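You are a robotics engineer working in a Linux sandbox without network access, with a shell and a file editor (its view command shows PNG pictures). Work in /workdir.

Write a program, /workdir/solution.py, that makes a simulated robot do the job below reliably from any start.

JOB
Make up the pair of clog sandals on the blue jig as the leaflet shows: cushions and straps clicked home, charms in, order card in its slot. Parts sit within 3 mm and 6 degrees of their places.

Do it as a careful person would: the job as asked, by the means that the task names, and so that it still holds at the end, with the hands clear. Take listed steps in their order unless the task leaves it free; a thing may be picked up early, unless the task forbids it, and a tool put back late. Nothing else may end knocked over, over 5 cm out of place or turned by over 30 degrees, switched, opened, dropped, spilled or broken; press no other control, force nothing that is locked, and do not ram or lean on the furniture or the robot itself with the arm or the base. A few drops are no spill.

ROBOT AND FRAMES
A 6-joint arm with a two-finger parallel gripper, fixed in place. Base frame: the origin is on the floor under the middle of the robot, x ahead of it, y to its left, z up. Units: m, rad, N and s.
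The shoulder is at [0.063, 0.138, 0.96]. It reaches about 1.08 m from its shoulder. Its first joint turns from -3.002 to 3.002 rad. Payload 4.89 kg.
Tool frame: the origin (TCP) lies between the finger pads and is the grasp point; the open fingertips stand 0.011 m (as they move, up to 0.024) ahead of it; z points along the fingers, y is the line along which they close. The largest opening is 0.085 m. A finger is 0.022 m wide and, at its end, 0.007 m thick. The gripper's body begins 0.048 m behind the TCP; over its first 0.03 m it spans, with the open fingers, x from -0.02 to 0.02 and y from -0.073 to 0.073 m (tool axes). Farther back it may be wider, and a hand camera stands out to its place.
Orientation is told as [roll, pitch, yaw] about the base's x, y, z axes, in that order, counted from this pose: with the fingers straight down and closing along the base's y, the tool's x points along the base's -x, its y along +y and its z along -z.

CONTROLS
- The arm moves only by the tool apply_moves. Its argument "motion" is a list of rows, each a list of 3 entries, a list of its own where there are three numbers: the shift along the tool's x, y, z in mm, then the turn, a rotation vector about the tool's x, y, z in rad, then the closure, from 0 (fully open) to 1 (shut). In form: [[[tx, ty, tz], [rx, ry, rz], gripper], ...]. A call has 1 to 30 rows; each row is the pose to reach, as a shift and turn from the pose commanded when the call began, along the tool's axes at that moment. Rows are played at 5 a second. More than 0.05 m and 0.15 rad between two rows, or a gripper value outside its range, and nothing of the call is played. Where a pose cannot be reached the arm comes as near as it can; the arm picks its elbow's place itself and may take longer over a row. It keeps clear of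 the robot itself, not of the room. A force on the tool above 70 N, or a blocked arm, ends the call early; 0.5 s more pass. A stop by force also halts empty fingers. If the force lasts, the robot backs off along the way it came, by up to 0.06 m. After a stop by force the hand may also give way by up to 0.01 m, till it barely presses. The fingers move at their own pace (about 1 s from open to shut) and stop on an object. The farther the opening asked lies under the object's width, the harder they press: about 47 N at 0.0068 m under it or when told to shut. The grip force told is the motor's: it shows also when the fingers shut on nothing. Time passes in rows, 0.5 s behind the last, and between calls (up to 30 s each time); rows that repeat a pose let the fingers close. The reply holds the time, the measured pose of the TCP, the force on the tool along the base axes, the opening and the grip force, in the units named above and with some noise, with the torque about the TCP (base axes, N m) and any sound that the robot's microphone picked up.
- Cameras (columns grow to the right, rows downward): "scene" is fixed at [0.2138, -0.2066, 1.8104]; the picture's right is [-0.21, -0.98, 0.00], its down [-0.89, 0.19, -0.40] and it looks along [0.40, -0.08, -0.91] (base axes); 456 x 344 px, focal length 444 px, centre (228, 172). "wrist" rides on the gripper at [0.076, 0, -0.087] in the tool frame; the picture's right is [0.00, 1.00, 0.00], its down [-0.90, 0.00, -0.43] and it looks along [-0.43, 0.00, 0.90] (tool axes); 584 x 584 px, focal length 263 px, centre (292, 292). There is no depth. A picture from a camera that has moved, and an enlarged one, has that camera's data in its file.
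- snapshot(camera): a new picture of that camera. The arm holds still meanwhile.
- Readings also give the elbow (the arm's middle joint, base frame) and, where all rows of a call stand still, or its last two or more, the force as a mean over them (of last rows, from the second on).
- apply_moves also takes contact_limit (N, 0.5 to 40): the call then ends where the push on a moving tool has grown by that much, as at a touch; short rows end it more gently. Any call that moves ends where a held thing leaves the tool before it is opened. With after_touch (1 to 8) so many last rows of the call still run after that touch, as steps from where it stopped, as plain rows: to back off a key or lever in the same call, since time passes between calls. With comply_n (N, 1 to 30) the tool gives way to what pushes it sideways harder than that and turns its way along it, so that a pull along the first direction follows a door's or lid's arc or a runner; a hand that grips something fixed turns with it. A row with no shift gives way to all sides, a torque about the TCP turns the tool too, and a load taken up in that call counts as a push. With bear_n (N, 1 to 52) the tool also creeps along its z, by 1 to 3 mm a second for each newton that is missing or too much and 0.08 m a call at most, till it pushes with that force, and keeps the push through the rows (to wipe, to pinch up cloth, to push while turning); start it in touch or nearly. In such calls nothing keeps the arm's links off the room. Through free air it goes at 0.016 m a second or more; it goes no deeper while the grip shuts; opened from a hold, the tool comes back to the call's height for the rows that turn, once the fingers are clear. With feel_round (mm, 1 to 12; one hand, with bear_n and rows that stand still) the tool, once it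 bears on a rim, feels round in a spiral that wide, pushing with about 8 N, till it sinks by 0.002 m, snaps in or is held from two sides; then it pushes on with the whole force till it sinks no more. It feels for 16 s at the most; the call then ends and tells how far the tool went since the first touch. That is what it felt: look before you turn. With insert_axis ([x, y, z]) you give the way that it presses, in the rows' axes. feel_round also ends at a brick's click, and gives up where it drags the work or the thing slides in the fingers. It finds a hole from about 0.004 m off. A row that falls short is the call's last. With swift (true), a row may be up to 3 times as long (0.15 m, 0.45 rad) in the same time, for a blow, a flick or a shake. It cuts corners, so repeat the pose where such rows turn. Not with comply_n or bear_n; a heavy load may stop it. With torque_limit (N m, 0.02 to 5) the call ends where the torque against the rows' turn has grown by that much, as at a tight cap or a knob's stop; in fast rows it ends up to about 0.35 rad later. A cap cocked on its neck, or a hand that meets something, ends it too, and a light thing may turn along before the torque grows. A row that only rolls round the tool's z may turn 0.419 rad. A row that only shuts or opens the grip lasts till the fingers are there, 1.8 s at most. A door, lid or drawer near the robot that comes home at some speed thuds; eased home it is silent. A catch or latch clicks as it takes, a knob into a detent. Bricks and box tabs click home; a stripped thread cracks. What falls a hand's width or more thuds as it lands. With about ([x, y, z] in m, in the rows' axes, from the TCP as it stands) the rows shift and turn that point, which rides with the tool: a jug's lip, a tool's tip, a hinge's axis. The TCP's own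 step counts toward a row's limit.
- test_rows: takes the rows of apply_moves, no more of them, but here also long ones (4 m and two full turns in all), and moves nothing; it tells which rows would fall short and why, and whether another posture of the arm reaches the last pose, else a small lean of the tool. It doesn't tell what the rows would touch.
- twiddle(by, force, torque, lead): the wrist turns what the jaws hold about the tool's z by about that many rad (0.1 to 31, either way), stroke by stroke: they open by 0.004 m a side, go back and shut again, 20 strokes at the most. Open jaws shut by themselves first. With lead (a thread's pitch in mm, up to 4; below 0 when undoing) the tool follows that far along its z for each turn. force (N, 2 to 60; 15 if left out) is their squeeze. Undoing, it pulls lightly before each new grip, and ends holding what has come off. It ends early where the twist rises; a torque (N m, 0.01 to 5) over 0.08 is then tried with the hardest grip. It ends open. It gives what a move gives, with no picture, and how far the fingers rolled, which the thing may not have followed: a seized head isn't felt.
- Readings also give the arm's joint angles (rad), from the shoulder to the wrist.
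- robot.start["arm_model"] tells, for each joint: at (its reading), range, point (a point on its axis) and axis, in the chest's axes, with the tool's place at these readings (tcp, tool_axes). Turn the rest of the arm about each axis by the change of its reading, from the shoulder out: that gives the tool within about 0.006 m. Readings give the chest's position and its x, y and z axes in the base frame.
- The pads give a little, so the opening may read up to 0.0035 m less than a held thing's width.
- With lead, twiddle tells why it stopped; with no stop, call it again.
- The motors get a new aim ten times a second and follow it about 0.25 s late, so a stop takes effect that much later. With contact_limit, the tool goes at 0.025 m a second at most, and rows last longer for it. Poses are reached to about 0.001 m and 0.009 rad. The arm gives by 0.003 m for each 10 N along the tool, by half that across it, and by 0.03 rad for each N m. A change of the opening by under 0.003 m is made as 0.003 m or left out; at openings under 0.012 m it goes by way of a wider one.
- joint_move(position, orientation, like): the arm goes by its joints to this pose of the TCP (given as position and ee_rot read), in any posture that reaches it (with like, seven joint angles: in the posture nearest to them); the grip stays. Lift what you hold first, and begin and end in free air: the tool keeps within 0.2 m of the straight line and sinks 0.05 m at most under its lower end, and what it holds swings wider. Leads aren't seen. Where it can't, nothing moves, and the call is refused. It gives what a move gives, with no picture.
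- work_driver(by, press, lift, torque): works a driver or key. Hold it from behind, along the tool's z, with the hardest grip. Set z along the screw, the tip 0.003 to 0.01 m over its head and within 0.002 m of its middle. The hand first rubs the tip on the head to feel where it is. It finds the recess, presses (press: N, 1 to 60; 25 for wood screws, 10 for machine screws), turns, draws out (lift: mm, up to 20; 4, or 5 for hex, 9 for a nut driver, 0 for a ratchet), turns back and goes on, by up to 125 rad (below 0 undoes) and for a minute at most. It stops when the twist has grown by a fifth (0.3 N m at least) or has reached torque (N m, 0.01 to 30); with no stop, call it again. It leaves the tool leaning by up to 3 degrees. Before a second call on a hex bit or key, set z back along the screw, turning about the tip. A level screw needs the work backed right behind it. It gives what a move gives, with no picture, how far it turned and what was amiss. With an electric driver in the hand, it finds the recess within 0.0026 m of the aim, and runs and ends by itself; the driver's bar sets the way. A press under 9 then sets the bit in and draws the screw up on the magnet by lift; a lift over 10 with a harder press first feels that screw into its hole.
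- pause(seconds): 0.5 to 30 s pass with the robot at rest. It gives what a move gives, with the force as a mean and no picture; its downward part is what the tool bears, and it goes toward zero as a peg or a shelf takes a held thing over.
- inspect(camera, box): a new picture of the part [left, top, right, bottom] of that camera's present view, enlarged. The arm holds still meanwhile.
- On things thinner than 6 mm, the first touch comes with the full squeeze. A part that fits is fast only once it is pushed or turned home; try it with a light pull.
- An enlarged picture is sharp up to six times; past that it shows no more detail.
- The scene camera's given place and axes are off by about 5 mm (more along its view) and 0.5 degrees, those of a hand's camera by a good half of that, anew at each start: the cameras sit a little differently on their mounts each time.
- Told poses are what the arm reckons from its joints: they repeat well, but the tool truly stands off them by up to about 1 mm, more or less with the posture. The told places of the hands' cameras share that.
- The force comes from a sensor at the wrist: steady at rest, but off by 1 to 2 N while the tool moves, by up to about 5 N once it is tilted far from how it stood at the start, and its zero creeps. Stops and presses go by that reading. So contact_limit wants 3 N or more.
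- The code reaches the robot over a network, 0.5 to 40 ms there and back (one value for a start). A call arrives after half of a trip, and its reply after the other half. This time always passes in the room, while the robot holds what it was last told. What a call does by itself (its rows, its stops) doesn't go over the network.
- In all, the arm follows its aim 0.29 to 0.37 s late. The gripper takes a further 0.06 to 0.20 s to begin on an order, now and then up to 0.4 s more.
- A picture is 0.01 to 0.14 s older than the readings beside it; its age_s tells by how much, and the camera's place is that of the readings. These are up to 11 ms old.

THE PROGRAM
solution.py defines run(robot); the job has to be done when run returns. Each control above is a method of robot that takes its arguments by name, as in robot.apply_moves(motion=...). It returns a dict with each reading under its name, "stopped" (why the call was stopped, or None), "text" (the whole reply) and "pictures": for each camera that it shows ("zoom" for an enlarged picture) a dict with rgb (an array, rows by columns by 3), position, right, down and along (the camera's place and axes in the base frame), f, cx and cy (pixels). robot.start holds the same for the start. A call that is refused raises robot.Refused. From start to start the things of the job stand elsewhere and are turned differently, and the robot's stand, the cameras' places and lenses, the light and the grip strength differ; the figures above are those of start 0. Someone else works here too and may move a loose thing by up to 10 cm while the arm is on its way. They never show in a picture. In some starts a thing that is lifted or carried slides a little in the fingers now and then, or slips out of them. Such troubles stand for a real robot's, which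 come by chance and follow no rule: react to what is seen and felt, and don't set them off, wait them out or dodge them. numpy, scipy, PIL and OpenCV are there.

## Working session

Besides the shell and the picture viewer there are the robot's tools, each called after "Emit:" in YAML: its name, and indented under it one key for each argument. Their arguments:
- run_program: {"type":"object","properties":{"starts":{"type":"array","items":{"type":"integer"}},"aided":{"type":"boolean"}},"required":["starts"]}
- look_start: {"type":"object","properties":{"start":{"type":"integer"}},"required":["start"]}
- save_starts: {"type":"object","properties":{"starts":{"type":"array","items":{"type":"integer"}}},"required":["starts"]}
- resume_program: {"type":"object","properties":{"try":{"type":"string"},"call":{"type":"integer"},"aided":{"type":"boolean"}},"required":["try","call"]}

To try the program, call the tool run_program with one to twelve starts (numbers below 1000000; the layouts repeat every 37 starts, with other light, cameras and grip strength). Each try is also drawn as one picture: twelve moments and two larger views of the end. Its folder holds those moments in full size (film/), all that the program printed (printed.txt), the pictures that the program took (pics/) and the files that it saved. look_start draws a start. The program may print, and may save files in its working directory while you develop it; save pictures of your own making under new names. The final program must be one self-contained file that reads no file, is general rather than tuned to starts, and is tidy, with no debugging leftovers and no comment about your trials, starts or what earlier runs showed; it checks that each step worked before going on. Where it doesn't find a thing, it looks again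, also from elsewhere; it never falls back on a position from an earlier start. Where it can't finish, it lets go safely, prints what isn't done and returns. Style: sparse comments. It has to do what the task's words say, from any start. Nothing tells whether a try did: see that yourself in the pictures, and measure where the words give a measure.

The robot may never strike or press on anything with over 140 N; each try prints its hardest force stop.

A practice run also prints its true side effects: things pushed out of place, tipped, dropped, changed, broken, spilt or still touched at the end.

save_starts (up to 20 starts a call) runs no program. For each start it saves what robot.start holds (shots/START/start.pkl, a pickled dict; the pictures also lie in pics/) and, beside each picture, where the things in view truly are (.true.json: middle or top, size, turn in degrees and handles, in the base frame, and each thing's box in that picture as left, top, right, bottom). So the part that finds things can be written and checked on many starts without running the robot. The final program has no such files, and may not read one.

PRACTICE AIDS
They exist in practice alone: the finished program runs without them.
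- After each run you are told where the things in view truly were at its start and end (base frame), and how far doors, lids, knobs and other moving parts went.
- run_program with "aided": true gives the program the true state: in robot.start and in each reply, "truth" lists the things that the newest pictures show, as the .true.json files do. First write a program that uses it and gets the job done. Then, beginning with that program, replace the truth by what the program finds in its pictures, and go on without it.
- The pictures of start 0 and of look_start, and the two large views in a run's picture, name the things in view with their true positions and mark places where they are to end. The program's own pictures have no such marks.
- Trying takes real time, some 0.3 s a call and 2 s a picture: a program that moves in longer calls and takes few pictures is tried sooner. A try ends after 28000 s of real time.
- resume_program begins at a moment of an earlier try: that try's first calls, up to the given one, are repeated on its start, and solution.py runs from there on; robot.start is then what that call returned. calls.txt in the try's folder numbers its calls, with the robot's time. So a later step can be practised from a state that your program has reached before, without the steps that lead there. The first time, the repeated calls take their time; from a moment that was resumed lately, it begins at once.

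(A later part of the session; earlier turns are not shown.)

```bash
cd /workdir; cat dev/scene.py
```

```text
from vision import *
from scipy.optimize import linprog

# For each paint, against the board: mean brightness, redness and yellowness (as logarithms), their spreads,
# and how redness follows brightness and yellowness follows both.
COLOURS = {
    BLACK: (-0.98, -0.07, -0.21, 0.185, 0.03, 0.032, -0.04, -0.06, 0.96),
    BROWN: (-0.51, 0.12, -0.06, 0.224, 0.044, 0.044, -0.19, -0.27, 1.27),
    TAN: (-0.31, 0.19, 0.27, 0.138, 0.022, 0.053, -0.02, -0.08, 1),
    CREAM: (0.29, -0.09, -0.16, 0.109, 0.024, 0.021, -0.01, -0.02, 0.27),
    RED: (-0.71, 0.67, -0.02, 0.345, 0.155, 0.077, -0.17, -0.29, -0.21),
    LEATHER: (-0.92, 0.29, 0.23, 0.379, 0.069, 0.088, -0.2, -0.23, 1.38),
    WHITE: (0.33, -0.14, -0.26, 0.164, 0.021, 0.024, -0.07, -0.1, 0.8),
    YELLOW: (0, 0, 0.52, 0.151, 0.027, 0.157, -0.1, -1.07, 4.38),
    GOLD: (-0.41, 0.07, 0.57, 0.384, 0.051, 0.151, -0.24, -0.82, 1.98),
    STEEL: (-0.7, -0.02, -0.09, 0.667, 0.053, 0.051, -0.06, -0.06, 1.98),
    KHAKI: (-0.18, -0.02, 0.09, 0.264, 0.046, 0.05, -0.24, -0.23, 0.25),
    SHADE: (-0.34, 0, -0.01, 0.302, 0.025, 0.031, -0.15, -0.27, 0.99),
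    BLUE: (-0.36, -0.22, -0.44, 0.138, 0.023, 0.024, 0.04, 0.06, 0.57),
    PINE: (0.01, -0.01, -0.01, 0.162, 0.018, 0.028, -0.07, -0.11, 0.89),
    OAK: (-0.14, 0.08, 0.04, 0.204, 0.026, 0.048, -0.16, -0.29, 1.45),
    GREY: (0.26, -0.16, -0.28, 0.124, 0.013, 0.019, -0.01, -0.02, 0.01),
    FLOOR: (-0.5, -0.01, -0.03, 0.174, 0.025, 0.034, -0.06, -0.11, 0.88)}
MAP_CORNER, MAP_SIZE = np.array([-420.0, -800.0]), (1000, 1560)
JIG, LEAFLET = jig_shape(False), leaflet_shape()


def tints(view):
    log = np.log(cv2.GaussianBlur(view.rgb.astype(np.float32), (0, 0), 1.0) + 8)
    return np.stack([log.mean(2), log[..., 0] - log[..., 1], log[..., 1] - log[..., 2]])


def likeness(tint, paint):
    light, red, yellow, s_light, s_red, s_yellow, red_by_light, yellow_by_light, yellow_by_red = COLOURS[paint]
    a = tint[0] - light
    b = tint[1] - red - red_by_light * a
    c = tint[2] - yellow - yellow_by_light * a - yellow_by_red * b
    t = 1 / (1 + ((a / s_light) ** 2 + (b / s_red) ** 2 + (c / s_yellow) ** 2) / 5)
    return (t * t) ** 2 / (s_light * s_red * s_yellow)


def stamp(heights, shape, T):
    """Raise a height map of 1 mm cells to the shape's upper side."""
    triangles = apply(T, shape.triangles) - np.r_[MAP_CORNER, 0]
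    normals = unit(shape.normals @ T[:3, :3].T)
    for t, n in zip(triangles[normals[:, 2] > 0.02], normals[normals[:, 2] > 0.02]):
        x0, y0 = np.maximum(np.floor(t.min(0)[:2]), 0).astype(int)
        x1, y1 = np.minimum(np.ceil(t.max(0)[:2]) + 1, heights.shape).astype(int)
        if x1 > x0 and y1 > y0:
            inside = np.zeros((x1 - x0, y1 - y0), np.uint8)
            cv2.fillConvexPoly(inside, np.int32((t[:, 1::-1] - [y0, x0]) * 16), 1, 8, 4)
            x, y = np.ogrid[x0:x1, y0:y1]
            z = np.clip(t[0, 2] - (n[0] * (x - t[0, 0]) + n[1] * (y - t[0, 1])) / n[2], t[:, 2].min(), t[:, 2].max())
            np.maximum(heights[x0:x1, y0:y1], z, out=heights[x0:x1, y0:y1], where=inside > 0, casting='unsafe')
    return heights


def height_at(heights, points):
    x, y = (np.clip(np.rint(points[..., i] - MAP_CORNER[i]), 0, heights.shape[i] - 1).astype(int) for i in (0, 1))
    return heights[x, y]


class Thing:
    def __init__(self, kind, T, score=0.0):
        self.kind, self.T, self.score, self.doubted = kind, T, score, False

    @property
    def middle(self):
        return apply(self.T, self.kind.middle)

    def points(self):
        return apply(self.T, self.kind.shape.vertices)


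class Scene:
    """What stands on the bench, in the jig's frame: fixed things, parts already fitted, and loose parts."""

    def __init__(self):
        self.fixed, self.fitted, self.loose, self.phantoms = [], [], [], []
        self.bare = np.full(MAP_SIZE, -200, np.float32)
        self.seats = []
        self.board, self.richness = None, 1.0
        for shape in bench_shapes() + [JIG_KIND.shape]:
            self.fix(shape, np.eye(4))

    def fix(self, shape, T):
        self.fixed.append((shape, T))
        stamp(self.bare, shape, T)
        self.set_fitted(self.fitted)

    def set_fitted(self, things):
        """The straps overhang the soles, and the soles the jig, so each level has its own height map."""
        self.fitted, self.soles = things, self.bare.copy()
        for thing in things:
            if thing.kind.large:
                stamp(self.soles, thing.kind.shape, thing.T)
        self.ground = self.soles.copy()
        for thing in things:
            stamp(self.ground, thing.kind.shape, thing.T)

    def under(self, points):
        """The height of what is fixed under each point, or of what it has only just sunk into."""
        heights = np.maximum(height_at(self.bare, points), TABLE)
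        for level_map in (self.soles, self.ground):
            top = height_at(level_map, points)
            heights = np.where((top > heights) & (top < points[..., 2] + 5), top, heights)
        return heights

    def backdrop(self, view):
        """The paint that each pixel would show with no loose part about."""
        paints = np.full(view.rgb.shape[:2], FLOOR, np.uint8)
        for shape, T in self.fixed + [(thing.kind.shape, thing.T) for thing in self.fitted]:
            draw(paints, shape, T, view)
        for shape, T in view.blockers:
            draw(paints, shape, T, view, paint=OTHER)
        return paints

    def learn_light(self, views):
        pairs = [(tints(view), self.backdrop(view)) for view in views]
        self.board, table = (np.median(np.concatenate([tint[:, paints == paint] for tint, paints in pairs], 1), 1)
                             for paint in (PINE, GREY))
        self.richness = float(np.clip(np.linalg.norm((self.board - table)[1:]) / 0.32, 0.6, 1.5))

    def weigh(self, view):
        """Give the view, for each paint, the log odds that a pixel shows it rather than the backdrop."""
        paints = self.backdrop(view)
        tint = (tints(view) - self.board[:, None, None]) / np.float32([1, self.richness, self.richness])[:, None, None]
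        known = np.isin(paints, (PINE, GREY, BLUE))
        if known.mean() > 0.2:
            usual = np.array([COLOURS.get(paint, [0])[0] for paint in range(OTHER + 1)])
            tint[0] -= 0.7 * np.percentile(tint[0][known] - usual[paints[known]], 60)
        like = {paint: likeness(tint, paint) for paint in COLOURS}
        anything = sum(like[paint] for paint in range(BLUE)) / BLUE
        backdrop, blur = np.zeros_like(anything), np.ones((5, 5), np.uint8)
        for paint in np.unique(paints):
            near = cv2.dilate(np.uint8(paints == paint), blur) > 0
            np.maximum(backdrop, like[paint] if paint != OTHER else anything * 4, out=backdrop, where=near)
        rest = 0.85 * backdrop + 0.15 * anything + 0.5
        view.odds = [np.float16(np.clip(np.log((like[paint] + 0.1) / rest), -3, 3 * (paints != OTHER))) for paint in range(BLUE)]
        view.searchable = (cv2.dilate(np.uint8(paints != FLOOR), np.ones((25, 25), np.uint8)) > 0) & (paints != OTHER)
        return view

    def gaps(self, kind, T):
        """The part's surface points and their heights over what is fixed under them."""
        points = apply(T, kind.dust)
        return points, points[:, 2] - np.min([self.under(points + d) for d in (EX, -EX, EY, -EY)], 0)

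    def rest(self, kind, T):
        return pose(T[:3, 3] - EZ * self.gaps(kind, T)[1].min(), T[:3, :3])

    def lay(self, kind, T):
        """Where the part comes to rest from T under its own weight."""
        for _ in range(5):
            points, gaps = self.gaps(kind, T)
            centre = apply(T, kind.shape.centroid)
            arms = points - centre
            near = gaps < gaps.min() + 0.12 * kind.size
            rows = np.c_[np.ones(len(arms)), arms[:, 1], -arms[:, 0]][near]
            dz, rx, ry = linprog([1, 0, 0], -rows, gaps[near], bounds=[(None, None), (-0.1, 0.1), (-0.1, 0.1)]).x
            T = pose(centre + dz * EZ, turn([rx, ry, 0])) @ pose(-centre) @ T
            if np.hypot(rx, ry) < 0.01:
                break
        return T

    def neighbours(self, kind, T):
        middle = apply(T, kind.middle)
        return [(thing.kind.shape, thing.T) for thing in self.loose + self.fitted if thing.T is not T
                and np.linalg.norm(thing.middle - middle) < (thing.kind.size + kind.size) / 2 + 15]

    def spot_at(self, view, pixel, height):
        """The point that shows at that pixel, if it is that high over what is fixed."""
        return view.on_plane(pixel, height + max(height_at(self.ground, view.on_plane(pixel, height)), TABLE))

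    def guesses(self, kind, view, pixel, reach, count=3):
        """The poses whose silhouettes match the picture best near that pixel."""
        spot = self.spot_at(view, pixel, 10)
        zoom = min(1.0, np.clip(55 / kind.size, 0.55, 1.6) / view.scale(spot))
        half = np.abs(view.project(spot + 0.5 * kind.size * np.r_[np.eye(3), -np.eye(3)]) - pixel).max() * 1.15
        side, pad = int(2 * half * zoom) + 2, int(reach * zoom) + 1
        corner = pixel - side / 2 / zoom
        warp = np.float32([[zoom, 0, 0], [0, zoom, 0]])
        warp[:, 2] = (0.5 - corner) * zoom - 0.5 + pad

        def cut(image, outside):
            return cv2.warpAffine(cv2.GaussianBlur(np.float32(image), (0, 0), 0.6 / zoom), warp, (side + 2 * pad,) * 2, borderValue=outside)

        odds = [cut(view.odds[kind.paints[0]], -0.3), cut(np.max([view.odds[paint] for paint in kind.paints[1:] or kind.paints], 0), -0.3)]
        field = [0.5 * cv2.GaussianBlur(layer, (0, 0), 0.8) for layer in edge_field(cut(view.tone, 0))]
        found = []
        for R in kind.lies:
            T = pose(spot - R @ kind.middle, R)
            canvas = draw(np.full((side, side), OTHER, np.uint8), kind.shape, T, view, corner, zoom)
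            masks = [np.float32(canvas == kind.paints[0]), np.float32(np.isin(canvas, kind.paints[1:]))]
            outline = outline_field(np.float32(canvas != OTHER))
            score = cv2.matchTemplate(np.dstack(odds + field), np.dstack(masks + [12 * e for e in outline]), cv2.TM_CCORR)
            _, best, _, at = cv2.minMaxLoc(score)
            found.append((best, R, pixel + (np.array(at) - pad) / zoom))
        poses = []
        for _, R, at in sorted(found, key=lambda f: -f[0]):
            if len(poses) < count and all(angle(R[:, 2], P[:3, 2]) > 25 or (not kind.small and angle(R[:, 1], P[:3, 1]) > 25) for P in poses):
                middle = spot
                for _ in range(3):
                    T = self.rest(kind, pose(middle - R @ kind.middle, R))
                    middle = view.on_plane(at, apply(T, kind.middle)[2])
                poses.append(pose(middle - R @ kind.middle, R))
        return poses

    def judge(self, kind, T, views, others):
        """How well a pose explains the pictures, by its edges and its colours; 1 is about perfect."""
        edges, seen = agreement(kind.shape, T, views, 200, self.fixed[2:7] + others)
        colour = []
        for view in views:
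            scale = view.scale(T[:3, 3])
            pixels = view.project(apply(T, kind.shape.vertices))
            low = np.maximum(pixels.min(0) - 8 * scale, 0).astype(int)
            high = np.minimum(pixels.max(0) + 8 * scale, view.rgb.shape[1::-1]).astype(int)
            window = np.s_[low[1]:high[1], low[0]:high[0]]
            canvas = np.full(np.maximum(high - low, 0)[::-1], FLOOR, np.uint8)
            if canvas.size == 0:
                continue
            for shape, To in others:
                draw(canvas, shape, To, view, low, paint=OTHER)
            draw(canvas, kind.shape, T, view, low)
            for shape, To in others:
                hidden = shape.hides(apply(inv(To), view.T[:3, 3]), apply(inv(To) @ T, kind.dust), 3)
                for x, y in np.int32(view.project(apply(T, kind.dust[hidden])) - low).tolist():
                    cv2.circle(canvas, (x, y), int(scale * kind.size / 30 + 1), OTHER, -1)
            away = cv2.distanceTransform(np.uint8(canvas >= FLOOR), cv2.DIST_L2, 3)
            ring = (canvas == FLOOR) & (away > max(1.5, 0.7 * scale)) & (away < 7 * scale)
            total = area = 0
            for paint in kind.paints:
                signs, weight = np.tanh(np.float32(view.odds[paint][window]) / 2), 4 if kind is DAISY and paint != WHITE else 1
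                total, area = total + weight * signs[canvas == paint].sum(), area + weight * (canvas == paint).sum()
            total -= (np.max([view.odds[paint][window][ring] for paint in (kind.paints if kind.small else kind.telling)], 0) > 1.5).sum()
            colour.append(total / max(area, 1))
        return 0.7 * edges + 0.4 * np.mean(colour or [0]) - 0.5 * max(0, 0.3 - seen)

    def at_seat(self, kind, T):
        """Whether the part stands upright where it is being fitted."""
        return T[2, 2] > 0.98 and any(other is kind and np.linalg.norm((T - seat)[:2, 3]) < 4 for other, seat in self.seats)

    def settle(self, kind, T, views, reaches=None):
        """A part near that pose, fitted to those of the pictures that show it; one at rest is preferred."""
        views = [view for view in views if view.contains(view.project(apply(T, kind.middle)), 8)]
        if not views:
            return Thing(kind, T, -1)
        others, reaches = self.neighbours(kind, T), reaches or kind.reaches
        if kind is HEEL and T[2, 2] < 0:
            T = T @ pose(16 * EZ) @ spin(EX, 180)

        def fit(T, reaches, height, tilt):
            spread = np.array([10, 10, height, tilt, tilt, 0.5])
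            return refine(kind.shape, T, views, reaches, spread, 200, self.fixed[2:7] + others).T

        free = fit(T, reaches, *((6, 0.3) if len(views) > 1 else (1, 0.1)))
        afloat = np.clip(abs(self.gaps(kind, free)[1].min()) - 3, 0, 7 if others else 15) * (kind is not CARD and not self.at_seat(kind, free))
        found = [Thing(kind, free, self.judge(kind, free, views, others) - 0.04 - 0.02 * afloat)]
        if found[0].score < 0.25:
            return found[0]
        middle, tried = apply(free, kind.middle), []
        for R in kind.stances(free[:3, :3]) + [free[:3, :3]] * (not kind.small):
            T = self.lay(kind, pose(middle - R @ kind.middle, R))
            if all(angle(T[2, :3], P[2, :3]) > 2 for P in tried):
                tried.append(T)
                T = fit(self.lay(kind, fit(T, reaches[-3:-1], 0.05, 0.003)), reaches[-1:], 0.2, 0.005)
                found.append(Thing(kind, T, self.judge(kind, T, views, others)))
        return max(found, key=lambda thing: thing.score)

    def identify(self, kind, view, pixel, reach, views):
        poses = self.guesses(kind, view, pixel, reach, 4 if kind.small else 3)
        if kind is DAISY:
            poses += [T @ spin(EZ, 22.5) for T in poses]
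        return max((self.settle(kind, T, views) for T in poses), key=lambda thing: thing.score)

    def unexplained(self, paints, view):
        """Where the picture shows these paints though no known part lies there."""
        mask = np.uint8((np.max([view.odds[paint] for paint in paints], 0) > 1.2) & view.searchable)
        known = np.zeros_like(mask)
        for thing in self.loose:
            draw(known, thing.kind.shape, thing.T, view, paint=1)
        scale = view.scale(view.on_plane(np.array(mask.shape) / 2, 0))
        grow = np.ones((2 * int(2.5 * scale) + 1,) * 2, np.uint8)
        mask = cv2.morphologyEx(mask, cv2.MORPH_OPEN, np.ones((max(2, int(1.5 * scale)),) * 2)) & (1 - cv2.dilate(known, grow))
        return cv2.morphologyEx(mask, cv2.MORPH_CLOSE, grow), scale

    def seeds(self, kind, view):
        """The unexplained patches: middle pixel, extent, area and scale."""
        mask, scale = self.unexplained(kind.telling, view)
        stats = cv2.connectedComponentsWithStats(mask)[2]
        return [(s[:2] + s[2:4] / 2, s[2:4].max() / scale, s[4] / scale ** 2, scale) for s in stats[1:] if s[4] > kind.least * scale ** 2]

    def tumbled(self, kind, spot, views):
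        """A part that lies near the spot in any way at all, as after a fall. Poses are bred to cover its paint in the pictures."""
        dice, sights = np.random.default_rng(0), []
        points = dice.permutation(kind.dust)[:150] - kind.middle
        for view in views:
            mask, scale = self.unexplained(kind.paints if kind.small else kind.telling, view)[0], view.scale(spot)
            pixels = np.argwhere(mask)[:, ::-1] - view.project(spot)
            pixels = pixels[np.linalg.norm(pixels, axis=1) < 0.65 * kind.size * scale]
            if len(pixels) > kind.least * scale ** 2:
                away = cv2.distanceTransform(1 - mask, cv2.DIST_L2, 3) / scale
                sights.append((view, scale, away, np.float32(dice.choice(pixels, 50) / scale)))
        if not sights:
            return Thing(kind, pose(spot), -1)

        def misfit(R, middles):
            if len(R) > 400:
                return np.r_[misfit(R[:400], middles[:400]), misfit(R[400:], middles[400:])]
            spots = points @ R.as_matrix().transpose(0, 2, 1) + middles[:, None]
            gaps = spots[..., 2] - self.under(spots)
            cost = np.clip(-gaps - 2, 0, 8).mean(1) + 0.15 * np.clip(gaps.min(1) - 2, 0, 20)
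            for view, scale, away, paint in sights:
                pixels = view.project(spots)
                flat = np.float32(pixels - view.project(spot)) / np.float32(scale)
                apart = ((flat ** 2).sum(2)[..., None] - 2 * flat @ paint.T).min(1) + (paint ** 2).sum(1)
                cost += (0.6 * np.minimum(sample(away, pixels), 5).mean(1) + np.sqrt(np.clip(apart, 1, 144)).mean(1)) / len(sights)
            return cost

        R = Rotation.from_quat(dice.normal(size=(4000, 4)))
        middles = spot + dice.normal(size=(4000, 3)) * [4, 4, 8]
        keen = misfit(R, middles).argsort()[:200]
        R, middles = R[keen], middles[keen]
        for reach in np.geomspace(7, 0.8, 16):
            family = np.repeat(np.arange(len(R)), 10)
            steps = dice.normal(size=(len(family), 6)) * reach * (np.arange(len(family)) % 10 > 0)[:, None]
            R, middles = Rotation.from_rotvec(steps[:, 3:] * 2.5 / kind.size) * R[family], middles[family] + steps[:, :3] * 0.7
            cost = misfit(R, middles).reshape(-1, 10)
            keen = (np.arange(len(cost)) * 10 + cost.argmin(1))[cost.min(1).argsort()[:int(0.9 * len(cost))]]
            R, middles = R[keen], middles[keen]
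        poses = []
        for turned, middle in zip(R.as_matrix(), middles):
            if len(poses) < 8 and all((turned * T[:3, :3]).sum() < 2.95 for T in poses):
                poses.append(pose(middle - turned @ kind.middle, turned))
        return max((self.settle(kind, T, views) for T in poses), key=lambda thing: thing.score)

    def missing(self, kind):
        return kind.count - sum(thing.kind is kind for thing in self.loose + self.fitted)

    def admit(self, thing):
        """Take a find as a loose part, unless it is a known one or has proved false before."""
        def same(other):
            return other.kind.small == thing.kind.small and np.linalg.norm(other.middle - thing.middle) < (12 if thing.kind.small else 20)

        refuted = sum(other.kind is thing.kind and same(other) for other in self.phantoms)
        known = self.loose + [other for other in self.fitted if other.kind is thing.kind]
        if any(map(same, known)) or refuted > (thing.score > SURE):
            return False
        self.loose.append(thing)
        return True

    def review(self, views):
        """Bring the loose parts up to date with these pictures."""
        for thing in list(self.loose):
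            hiding = self.fixed[2:] + self.neighbours(thing.kind, thing.T)
            showing = [view for view in views if agreement(thing.kind.shape, thing.T, [view], 100, hiding)[1] > 0.45]
            if showing:
                found = self.settle(thing.kind, thing.T, showing)
                if found.score < (SURE + LIKELY) / 2:
                    self.loose.remove(thing)
                elif np.linalg.norm(found.middle - thing.middle) > 2:
                    thing.T = found.T
        self.search(views)

    def search(self, views, kinds=KINDS):
        """Add the loose parts that show in these pictures."""
        doubtful = []
        for kind in kinds:
            tried = []
            for other, seat in self.seats + [(CARD, CARD_RACK)]:
                if other is kind and self.missing(kind) > 0:
                    doubtful.append(self.settle(kind, seat, views))
                    if doubtful[-1].score > SURE:
                        self.admit(doubtful.pop())
            while self.missing(kind) > 0:
                seeds = [(view, *seed) for view in views for seed in self.seeds(kind, view)]
                seeds = [s for s in seeds if not any(s[0] is v and np.linalg.norm(s[1] - p) < 3 for v, p in tried)]
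                seeds.sort(key=lambda s: -min(s[3], 6 * kind.least) * (1.5 - np.abs(s[1] / len(s[0].rgb) * 2 - 1).max()))
                for view, pixel, extent, area, scale in seeds[:14 - len(tried)]:
                    tried.append((view, pixel))
                    best = self.identify(kind, view, pixel, (abs(kind.size - extent) / 2 + 4) * scale, views)
                    if best.score > SURE and self.admit(best):
                        break
                    doubtful.append(best)
                else:
                    break
            for view, pixel in tried[:3]:
                if self.missing(kind) > 0:
                    doubtful.append(self.tumbled(kind, self.spot_at(view, pixel, 20), views))
                    if doubtful[-1].score > SURE:
                        self.admit(doubtful.pop())
        for thing in sorted(doubtful, key=lambda thing: -thing.score):
            if thing.score > LIKELY and self.missing(thing.kind) > 0:
                self.admit(thing)


SURE, LIKELY = 0.68, 0.42


def edge_field(tone):
    """Edge strength, levelled off, times the cosine and sine of twice the edge's direction."""
    root = np.sqrt(np.maximum(tone, 0))
    dx, dy = (cv2.Sobel(root, cv2.CV_32F, *d, scale=1 / 8) for d in ((1, 0), (0, 1)))
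    xx, yy, xy = ((a * b).sum(2) for a, b in ((dx, dx), (dy, dy), (dx, dy)))
    norm = xx + yy + 0.03 ** 2
    return [(xx - yy) / norm, 2 * xy / norm]


def outline_field(mask):
    dx, dy = (cv2.Sobel(mask, cv2.CV_32F, *d, scale=1 / 8) for d in ((1, 0), (0, 1)))
    norm = np.sqrt(dx * dx + dy * dy) + 1e-6
    return [(dx * dx - dy * dy) / norm, 2 * dx * dy / norm]


def slid_card(T, view):
    """A held card shows edge-on, as a yellow band from its lower corner to where its top enters the pads.
    The ends of the band tell how it has slid from T; all in the tool's frame."""
    side, eye = np.sign(T[0, 1]), view.T[:3, 3]
    corner, entry = apply(T, [(0, 25 * side, 0), (0, (11 - T[0, 3]) * side, 45)])
    line = corner + np.linspace(-0.25, 1.25, 301)[:, None] * (entry - corner)
    yellow = sample(view.tone[..., 1] - view.tone[..., 2], view.project(line[:, None] + [-0.4 * EY, 0.4 * EY])).min(1)
    gain = np.cumsum(np.sign(yellow - 0.35 * np.median(yellow[80:170])))
    first, last = gain[:125].argmin(), 125 + gain[125:].argmax()
    low, high = line[first] - eye, line[last] - eye
    dz = eye[2] + (entry - eye)[0] * high[2] / high[0] - entry[2]
    dx = eye[0] + (corner[2] + dz - eye[2]) * low[0] / low[2] - corner[0]
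    return pose([dx * (first > 0), 0, dz]) @ T if last < len(line) - 1 else T


def find_leaflet(view):
    """The leaflet's stand, from the pattern of its twelve pictures."""
    face = pose(-3 * EZ) @ spin(EY, -60)
    cells = [(x, y, 0) for x in (40, 128, 215) for y in (-150, -50, 50, 150)]
    dark = np.concatenate([np.add(cells, d) for d in ((0, 0, 0), (-12, 0, 0), (0, -22, 0), (0, 22, 0))])
    light = np.concatenate([np.add(cells, d) for d in ((-24, -40, 0), (-24, 40, 0), (24, -42, 0), (24, 42, 0))])
    grey = cv2.GaussianBlur(view.rgb.mean(2).astype(np.float32), (0, 0), 1.5)
    x, y = np.meshgrid(np.arange(180, 290, 5), np.arange(-130, 131, 5))
    shifts = level(np.c_[x.ravel(), y.ravel()], 0)
    best = []
    for yaw in range(-16, 17, 2):
        a, b = (sample(grey, view.project(shifts[:, None] + apply(spin(EZ, yaw) @ face, p))) for p in (light, dark))
        score = np.tanh((a - b) / 40).mean(1)
        best.append((score.max(), pose(shifts[score.argmax()]) @ spin(EZ, yaw)))
    score, T = max(best, key=lambda b: b[0])
    return refine(LEAFLET, T, [view], (6, 4), np.array([4, 4, 1e-3, 1e-4, 1e-4, 0.02])).T if score > 0.4 else None
```

```bash
cd /workdir; ls runs | tail -12; grep -n -E "==|TROUBLE|DROPPED|examined|missing|lowered|felt|refit" runs/025_start49/log.txt | sed -n 1,120p | cut -c1-190
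```

```text
024_start53
024_start54
024_start55
024_start76
025_start37
025_start40
025_start45
025_start49
025_start50
025_start53
025_start55
025_start76
3:c35 missing [] least (np.float64(0.48), 'daisy')
4:c35 == left heel tip 1
8:c41 examined heel tip 0.87 [-129.6 304.8 0.9]r[0.0 0.2 -0.1] tilt 0.25 moved [0.5 0.1 0.8]
15:c51 refit jig 0.66 0.28 [0.3 -0.6] 0.03 -> [0.3 -0.6] 0.03
16:c51    shot 6 refit jig 0.66
18:c57    lowered [0.0 0.4 -0.3] short 0 [-0.2 -0.4 -0.0] stopped in row 6: the force on the tool changed by as much a
19:c60 refit heel tip 0.88 0.95 [-0.1 0.3] -0.18 -> [-98.3 56.0] -0.16
20:c60    shot 7 refit heel tip 0.88
21:c60 == right heel tip 1
25:c66 examined heel tip 0.77 [-162.7 -305.3 1.7]r[0.2 -0.0 -153.3] tilt 0.17 moved [0.1 -0.6 1.6]
32:c78 refit jig 0.81 0.22 [-0.3 0.6] -0.02 -> [-0.0 0.1] 0.01
33:c78    shot 12 refit jig 0.81
35:c82    lowered [-0.5 0.2 -0.3] short 0 [0.1 0.3 0.9] stopped in row 6: the force on the tool changed by as much a
36:c85 refit heel tip 0.81 0.95 [-0.0 0.5] 0.31 -> [-98.6 -55.7] 0.32
37:c85    shot 13 refit heel tip 0.81
38:c85 == left heel 1
42:c91 examined heel 0.81 [2.6 311.7 0.8]r[-0.3 -0.3 -161.5] tilt 0.28 moved [-0.1 -0.1 0.7]
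47:c100 DROPPED heel [-53.1 147.8 95.8] holds False
48:c100 TROUBLE injected drop
50:c106 missing []
51:c106 == left heel 3
55:c112 examined heel 0.58 [-46.1 167.8 23.9]r[33.7 41.3 -72.1] tilt 49.53 moved [-0.4 -5.2 15.9]
64:c124 refit heel tip 0.76 0.48 [-0.1 0.4] -0.05 -> [-98.4 56.4] -0.21
65:c124    shot 23 refit heel tip 0.76
67:c127    lowered [0.0 -0.1 40.0] short 0 [-0.1 0.4 0.9] stopped in row 3: the force on the tool changed by as much a
68:c128    lowered [0.0 -0.1 40.0] short 0 [-0.1 0.4 0.8] stopped in row 3: the force on the tool changed by as much a
71:c132 refit heel tip 0.75 0.45 [0.1 -0.2] -0.00 -> [-98.3 56.2] -0.21
72:c132    shot 25 refit heel tip 0.75
74:c135    lowered [-0.0 0.5 39.5] short 0 [-0.4 0.5 0.1] stopped in row 3: the force on the tool changed by as much a
75:c136    lowered [-0.0 0.5 39.5] short 0 [-0.4 0.5 0.9] stopped in row 3: the force on the tool changed by as much a
78:c140 refit heel tip 0.72 0.47 [0.4 0.1] -0.05 -> [-97.9 56.3] -0.25
79:c140    shot 27 refit heel tip 0.72
81:c147    lowered [0.8 0.1 39.0] short 0 [0.3 0.3 1.0] stopped in row 4: the force on the tool changed by as much a
82:c148    lowered [0.6 0.2 39.0] short 0 [0.5 0.4 1.2] stopped in row 3: the force on the tool changed by as much a
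85:c152 refit heel tip 0.69 0.48 [-0.5 0.1] -0.01 -> [-98.4 56.4] -0.27
86:c152    shot 29 refit heel tip 0.69
88:c156    lowered [-0.3 0.3 38.8] short 0 [0.4 0.7 0.5] stopped in row 3: the force on the tool changed by as much a
89:c157    lowered [-0.1 0.3 38.5] short 0 [0.5 0.5 1.0] stopped in row 4: the force on the tool changed by as much a
90:c158 TROUBLE the heel does not go in
95:c171 missing []
97:c175 missing []
98:c178 refit heel tip 0.80 1.00 [0.3 0.0] 0.07 -> [-98.2 56.4] 0.08
99:c178    shot 33 refit heel tip 0.80
100:c178 == left heel 5
104:c184 examined heel 0.42 [-52.5 176.9 26.5]r[88.3 24.7 33.3] tilt 90.00 moved [-3.6 4.6 8.4]
105:c184 TROUBLE the heel is not where it was seen
107:c190 missing [('heel', 1)]
109:c194 missing [('heel', 1)]
111:c206 missing [] least (np.float64(0.48), 'daisy')
112:c206 == left heel 7
116:c212 examined heel 0.53 [-47.6 170.3 22.0]r[39.5 52.2 -68.4] tilt 61.17 moved [-3.6 -3.8 10.5]
118:c216 examined heel 0.84 [11.9 -310.5 1.1]r[-0.1 -0.2 98.1] tilt 0.16 moved [-0.1 -0.1 0.8]
125:c226 refit heel tip 0.79 0.35 [-0.4 -0.2] -0.04 -> [-98.6 56.2] 0.04
126:c226    shot 44 refit heel tip 0.79
128:c229    lowered [0.6 -0.0 -0.3] short 0 [0.3 -0.1 0.7] stopped in row 22: the force on the tool changed by as much 
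129:c232 refit heel 0.90 0.92 [0.3 0.1] 0.07 -> [-98.3 56.2] 0.11
130:c232    shot 45 refit heel 0.90
131:c233 refit heel tip 0.83 0.44 [0.3 0.1] -0.10 -> [-98.3 56.3] -0.07
132:c233    shot 46 refit heel tip 0.83
133:c233 == right heel 1
137:c239 examined heel 0.42 [-49.7 157.6 26.4]r[28.7 116.3 118.5] tilt 90.01 moved [-1.0 1.5 0.6]
138:c239 TROUBLE the heel is not where it was seen
140:c245 missing [('heel', 1)]
142:c249 missing [('heel', 1)]
144:c261 missing [('cushion', 1), ('heel', 1)] least (np.float64(0.48), 'daisy')
146:c277 missing [('heel', 1)] least (np.float64(0.46), 'daisy')
148:c281 missing [('heel', 1)]
150:c285 missing [('heel', 1)]
151:c285 == right heel 3
155:c299 missing [('right sole', 1), ('heel', 1)] least (np.float64(0.55), 'daisy')
157:c315 missing [('heel', 1), ('daisy', 1)] least (np.float64(0.54), 'cushion')
159:c319 missing [('heel', 1), ('daisy', 1)]
161:c323 missing [('heel', 1), ('daisy', 1)]
162:c323 == right heel 4
166:c337 missing [('right sole', 1), ('heel', 1)] least (np.float64(0.54), 'cushion')
168:c353 missing [('heel', 1)] least (np.float64(0.48), 'daisy')
170:c357 missing [('heel', 1)]
172:c361 missing [('heel', 1)]
173:c361 == right heel 5
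177:c375 missing [('heel', 1)] least (np.float64(0.48), 'daisy')
179:c391 missing [('heel', 1)] least (np.float64(0.49), 'daisy')
181:c395 missing [('heel', 1)]
183:c399 missing [('heel', 1)]
184:c399 == right heel 6
188:c413 missing [('heel', 1)] least (np.float64(0.49), 'daisy')
190:c429 missing [('heel', 1), ('daisy', 1)] least (np.float64(0.54), 'cushion')
192:c433 missing [('heel', 1), ('daisy', 1)]
194:c437 missing [('heel', 1), ('daisy', 1)]
195:c437 == right heel 7
199:c451 missing [('right sole', 1), ('heel', 1)] least (np.float64(0.43), 'daisy')
201:c467 missing [('heel', 1)] least (np.float64(0.45), 'daisy')
203:c471 missing [('heel', 1)]
205:c475 missing [('heel', 1)]
206:c475 == right heel 8
210:c489 missing [('heel', 1)] least (np.float64(0.42), 'right sole')
212:c505 missing [('cushion', 1), ('heel', 1), ('daisy', 1)] least (np.float64(0.72), 'daisy')
214:c509 missing [('cushion', 1), ('heel', 1), ('daisy', 1)]
216:c513 missing [('cushion', 1), ('heel', 1), ('daisy', 1)]
217:c513 == right heel 9
221:c527 missing [('right sole', 1), ('heel', 1)] least (np.float64(0.54), 'daisy')
223:c543 missing [('heel', 1)] least (np.float64(0.53), 'daisy')
225:c547 missing [('heel', 1)]
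227:c551 missing [('heel', 1)]
228:c551 == right heel 10
232:c565 missing [('right sole', 1), ('heel', 1)] least (np.float64(0.53), 'daisy')
234:c581 missing [('heel', 1)] least (np.float64(0.46), 'daisy')
236:c585 missing [('heel', 1)]
238:c589 missing [('heel', 1)]
239:c589 == right heel 11
243:c603 missing [('heel', 1)] least (np.float64(0.48), 'daisy')
245:c619 missing [('heel', 1)] least (np.float64(0.48), 'daisy')
247:c623 missing [('heel', 1)]
249:c627 missing [('heel', 1)]
250:c627 == right heel 12
254:c641 missing [('heel', 1)] least (np.float64(0.5), 'daisy')
256:c657 missing [('heel', 1), ('daisy', 1)] least (np.float64(0.72), 'daisy')
258:c661 missing [('heel', 1), ('daisy', 1)]
260:c665 missing [('heel', 1), ('daisy', 1)]
261:c665 == right heel 13
265:c679 missing [] least (np.float64(0.44), 'heel')
```

```bash
cd /workdir; grep -n "shot" runs/025_start49/log.txt | sed -n 14,50p | cut -c1-120; cat dev/models.py | sed -n 1,125p
```

```text
40:c87    shot 14 trace jig 0.83
41:c91    shot 15 examine heel 0.81
44:c94    shot 16 hover heel 0.95
49:c106    shot 17 round left sole 0.91 right sole 0.91
53:c108    shot 18 trace jig 0.85
54:c112    shot 19 examine heel 0.58
57:c115    shot 20 hover heel 0.47
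61:c121    shot 21 in hand heel 0.39
63:c123    shot 22 in hand heel 0.42
65:c124    shot 23 refit heel tip 0.76
70:c131    shot 24 in hand heel 0.44
72:c132    shot 25 refit heel tip 0.75
77:c139    shot 26 in hand heel 0.43
79:c140    shot 27 refit heel tip 0.72
84:c151    shot 28 in hand heel 0.43
86:c152    shot 29 refit heel tip 0.69
92:c163    shot 30 in hand heel 0.45
94:c171    shot 31 round left sole 0.91 right sole 0.91
96:c175    shot 32 round left sole 0.91 right sole 0.91
99:c178    shot 33 refit heel tip 0.80
102:c180    shot 34 trace jig 0.82
103:c184    shot 35 examine heel 0.42
106:c190    shot 36 round left sole 0.91 right sole 0.91
108:c194    shot 37 round left sole 0.91 right sole 0.91
110:c206    shot 38 survey left sole 0.91 right sole 0.91
114:c208    shot 39 trace jig 0.83
115:c212    shot 40 examine heel 0.53
117:c216    shot 41 examine heel 0.84
120:c219    shot 42 hover heel 0.96
124:c225    shot 43 in hand heel 0.91
126:c226    shot 44 refit heel tip 0.79
130:c232    shot 45 refit heel 0.90
132:c233    shot 46 refit heel tip 0.83
135:c235    shot 47 trace jig 0.79
136:c239    shot 48 examine heel 0.42
139:c245    shot 49 round left sole 0.91 right sole 0.91
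141:c249    shot 50 round left sole 0.91 right sole 0.91
from geom import *

BLACK, BROWN, TAN, CREAM, RED, LEATHER, WHITE, YELLOW, GOLD, STEEL, KHAKI, SHADE, BLUE, PINE, OAK, GREY, FLOOR, OTHER = range(18)

HEEL_SIDE = np.array([(-29.2, 7.2), (-27.3, 11.6), (-24.2, 15.7), (-20.2, 19.1), (-15.1, 22.1), (-9.1, 24.8),
                      (-2, 26.4), (4, 27.0), (29.3, 27.7)])
CUSHION_SIDE = np.array([(25.2, 3.5), (24.2, 8.8), (22.2, 13.3), (19.2, 16.8), (14.2, 19.6), (7, 20.9)])
# Along the right sole: x, the two sides' y, top and bottom.
SOLE_SECTIONS = np.array([
    (-30.3, -2.3, 2.3, 40, 24), (-28, -10.4, 10.4, 40, 24), (-24, -15.6, 15.6, 40, 24), (-18, -20, 20, 40, 24),
    (-10, -23.8, 23.8, 40, 24), (0, -26, 26, 40, 24), (15, -27.3, 27, 40, 24), (30, -29.1, 27.3, 39.6, 24),
    (45, -30.3, 25.9, 38.1, 23), (60, -31.7, 23.6, 33.1, 17.2), (75, -33.4, 23.4, 26.8, 9.4),
    (90, -35.2, 26.3, 22.4, 3.2), (105, -36.3, 30.6, 22, 0), (120, -37.5, 36.2, 22, 0), (135, -37.9, 39.8, 22, 0),
    (150, -36.3, 40, 22, 0), (165, -32.7, 39.2, 22, 0), (178, -27.2, 36.8, 22, 0), (189, -20.3, 33.1, 22, 0),
    (197, -13, 27.8, 22, 1), (203, -4.3, 22.8, 22, 2), (206.6, 3.6, 15.6, 22, 2)])
TOE_SLOTS, INSTEP_SLOTS = (160.8, 3.5, 10.5), (112.7, -3.3, 8.5)
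TOE_ARCH = [(22, 39.4), (28.8, 39.1), (35.4, 36.9), (39.7, 32.3), (41, 26.7), (40.2, 21.4), (37.7, 16.6),
            (34.2, 12.2), (29.2, 8.8)]
INSTEP_ARCH = [(22, 49.4), (28.6, 49.1), (35.1, 46.5), (39.6, 40.7), (41, 33.5), (40.3, 26.6), (38.3, 20.3),
               (35.1, 14.6), (29.8, 9.4)]
TABLE, JIG_TOP, POCKET_X, POCKET_Y, CARD_X = -9.0, 15.0, -98.5, 56.3, 135.0
CARD_RACK = pose([147, -200, 3])


def mirrored(side):
    return np.r_[side * [1, -1], side[::-1]]


def tip_shape():
    shape = Shape().loft([level(mirrored(HEEL_SIDE), z) for z in (0, 8)], BLACK)
    for x in (-12, 12):
        shape.lathe([(3, 8), (3, 43.3), (1.8, 45)], x, n=14, paint=STEEL)
    return shape.done()


def heel_shape():
    shape = Shape().loft([level(mirrored(HEEL_SIDE), z) for z in (0, 16)], BROWN)
    for x in (-12, 12):
        shape.mark(level(circle(3.52, x), 16)).mark(level(circle(3.52, x), 0), -EZ)
    return shape.done()


def sole_shape(side):
    shape = Shape().loft([[(x, -side * a, low), (x, -side * b, low), (x, -side * b, top), (x, -side * a, top)]
                          for x, a, b, top, low in SOLE_SECTIONS], TAN)
    for x in (-12, 12):
        shape.mark(level(circle(3.4, x), 40))
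    for x, y, half in (TOE_SLOTS, INSTEP_SLOTS):
        for y in (-side * y - 28, -side * y + 28):
            shape.mark(level(rectangle(x - half, x + half, y - 2.2, y + 2.2), 22))
    return shape.done()


def cushion_shape(stretch=(1, 1)):
    outline = mirrored(np.r_[CUSHION_SIDE, CUSHION_SIDE[::-1] * [-1, 1]]) * stretch
    shape = Shape().loft([level(outline, z) for z in (0, 7.3)], SHADE)
    return shape.loft([level(outline * k, z) for k, z in ((0.995, 7.3), (0.96, 8.4), (0.9, 9))], CREAM).done()


def strap_shape(arch, half, tab, holes, paint):
    arch = np.array(arch)
    path = np.r_[arch[::-1] * [-1, 1], arch]
    steps = unit(np.diff(path, axis=0))
    inward = unit(np.r_[steps[:1], steps] + np.r_[steps, steps[-1:]])[:, ::-1] * [1, -1]
    shape = Shape().loft([[(-half, *o), (half, *o), (half, *i), (-half, *i)]
                          for o, i in zip(path, path + 3.05 * inward)], paint)
    for y in (-28, 28):
        shape.box(-tab, tab, y - 1.6, y + 1.6, 0, 10.6, BLACK)
    for y in holes:
        shape.mark(level(circle(2.97, 0, y), arch[0, 1])).mark(level(circle(2.97, 0, y), arch[0, 1] - 3), -EZ)
    return shape.done()


def stem(shape):
    return shape.lathe([(1.6, 0), (2.6, 1.5), (2.6, 8)], n=14, paint=GOLD).done()


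def daisy_shape():
    petals = circle(1, n=48) * np.tile([10.8, 10.58, 10.1, 9.38, 10.1, 10.58], 8)[:, None]
    shape = Shape().loft([level(petals * k, z) for k, z in ((1, 8.4), (1, 15.27), (0.869, 16.73))], WHITE)
    return stem(shape.lathe([(4.44, 16.73), (4.02, 18.62), (2.22, 19.53)], n=16, paint=YELLOW))


def stud_shape():
    return stem(Shape().lathe([(9.02, 8), (9.02, 16.1), (6.97, 19.55), (3, 21.1)], n=28, paint=GOLD))


def card_shape():
    return Shape().box(-0.8, 0.8, -25, 25, 0, 45, KHAKI).done()


def jig_shape(pockets):
    shape = Shape().loft([level(rectangle(i - 149.7, 149.7 - i, i - 119.7, 119.7 - i), z)
                          for i, z in ((0.4, 0), (0, 0.4), (0, 14.3), (0.4, 14.7))], BLUE)
    shape.box(CARD_X - 10.8, CARD_X + 10.8, -31.9, 31.9, 14.7, 28.7, BLUE)
    shape.mark(level(rectangle(CARD_X - 1.4, CARD_X + 1.4, -25.7, 25.7), 28.7))
    shape.mark(level([(25.5, 66.4), (54.7, 66.4), (54.7, 59.9), (30.6, 59.9), (30.6, 44.2), (25.5, 44.2)], 14.7))
    shape.mark(level([(36, -50.3), (25.5, -50.3), (25.5, -44), (54.7, -44), (54.7, -58)], 14.7), closed=False)
    x0, x1 = POCKET_X - 30.1, POCKET_X + 30.1
    for y in (-POCKET_Y, POCKET_Y) if pockets else ():
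        for bar in ((x0 - 3.8, x1 + 3.8, y - 32.8, y - 29), (x0 - 3.8, x1 + 3.8, y + 29, y + 32.8),
                    (x0 - 3.8, x0, y - 29, y + 29), (x1, x1 + 3.8, y - 29, y + 29)):
            shape.box(*bar, 14.7, 18.8, BLUE)
    return shape.done()


def bench_shapes():
    """The table, the board and what stands fixed on them, in the jig's frame; last comes the neighbours' place."""
    boxes = [(-209.5, 590, -1100, 475, -30, TABLE, GREY), (-179.5, 179.5, -439.7, 439.7, TABLE, 0, PINE),
             (135, 159, -230, -170, 0, 13.8, OAK)]
    for side in (-1, 1):
        boxes.append((8.4, 161.8, side * 410 - 13.7, side * 410 + 13.7, 0, 13.8, OAK))
        boxes.append((-125, -111, side * 200 - 20, side * 200 + 20, 0, 24, OAK))
    boxes += [(x - 15, x + 15, y - 15, y + 15, TABLE, 16, OTHER) for x in (121, 184, 247) for y in (-528, -592, -656)]
    return [Shape().box(*box).done() for box in boxes]


def leaflet_shape():
    shape = Shape().loft([[(0, y, TABLE), (0, y, -3), (150, y, 258), (240, y, TABLE)] for y in (-210.5, 210.5)], OTHER)
    face = spin(EY, -60)
    for y in (-201, -100.5, 0, 100.5, 201):
        shape.mark(apply(face, [(7, y, 0), (270, y, 0)]) - 3 * EZ, face[:3, 2], closed=False)
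    for x in (7, 95, 183, 270):
        shape.mark(apply(face, [(x, -201, 0), (x, 201, 0)]) - 3 * EZ, face[:3, 2], closed=False)
    return shape.done()
```

```bash
cd /workdir; OMP_NUM_THREADS=1 python3 dev/shots.py 025_start49:19,21,35,40 -s 380 -c 4
```

```text
(no output)
```

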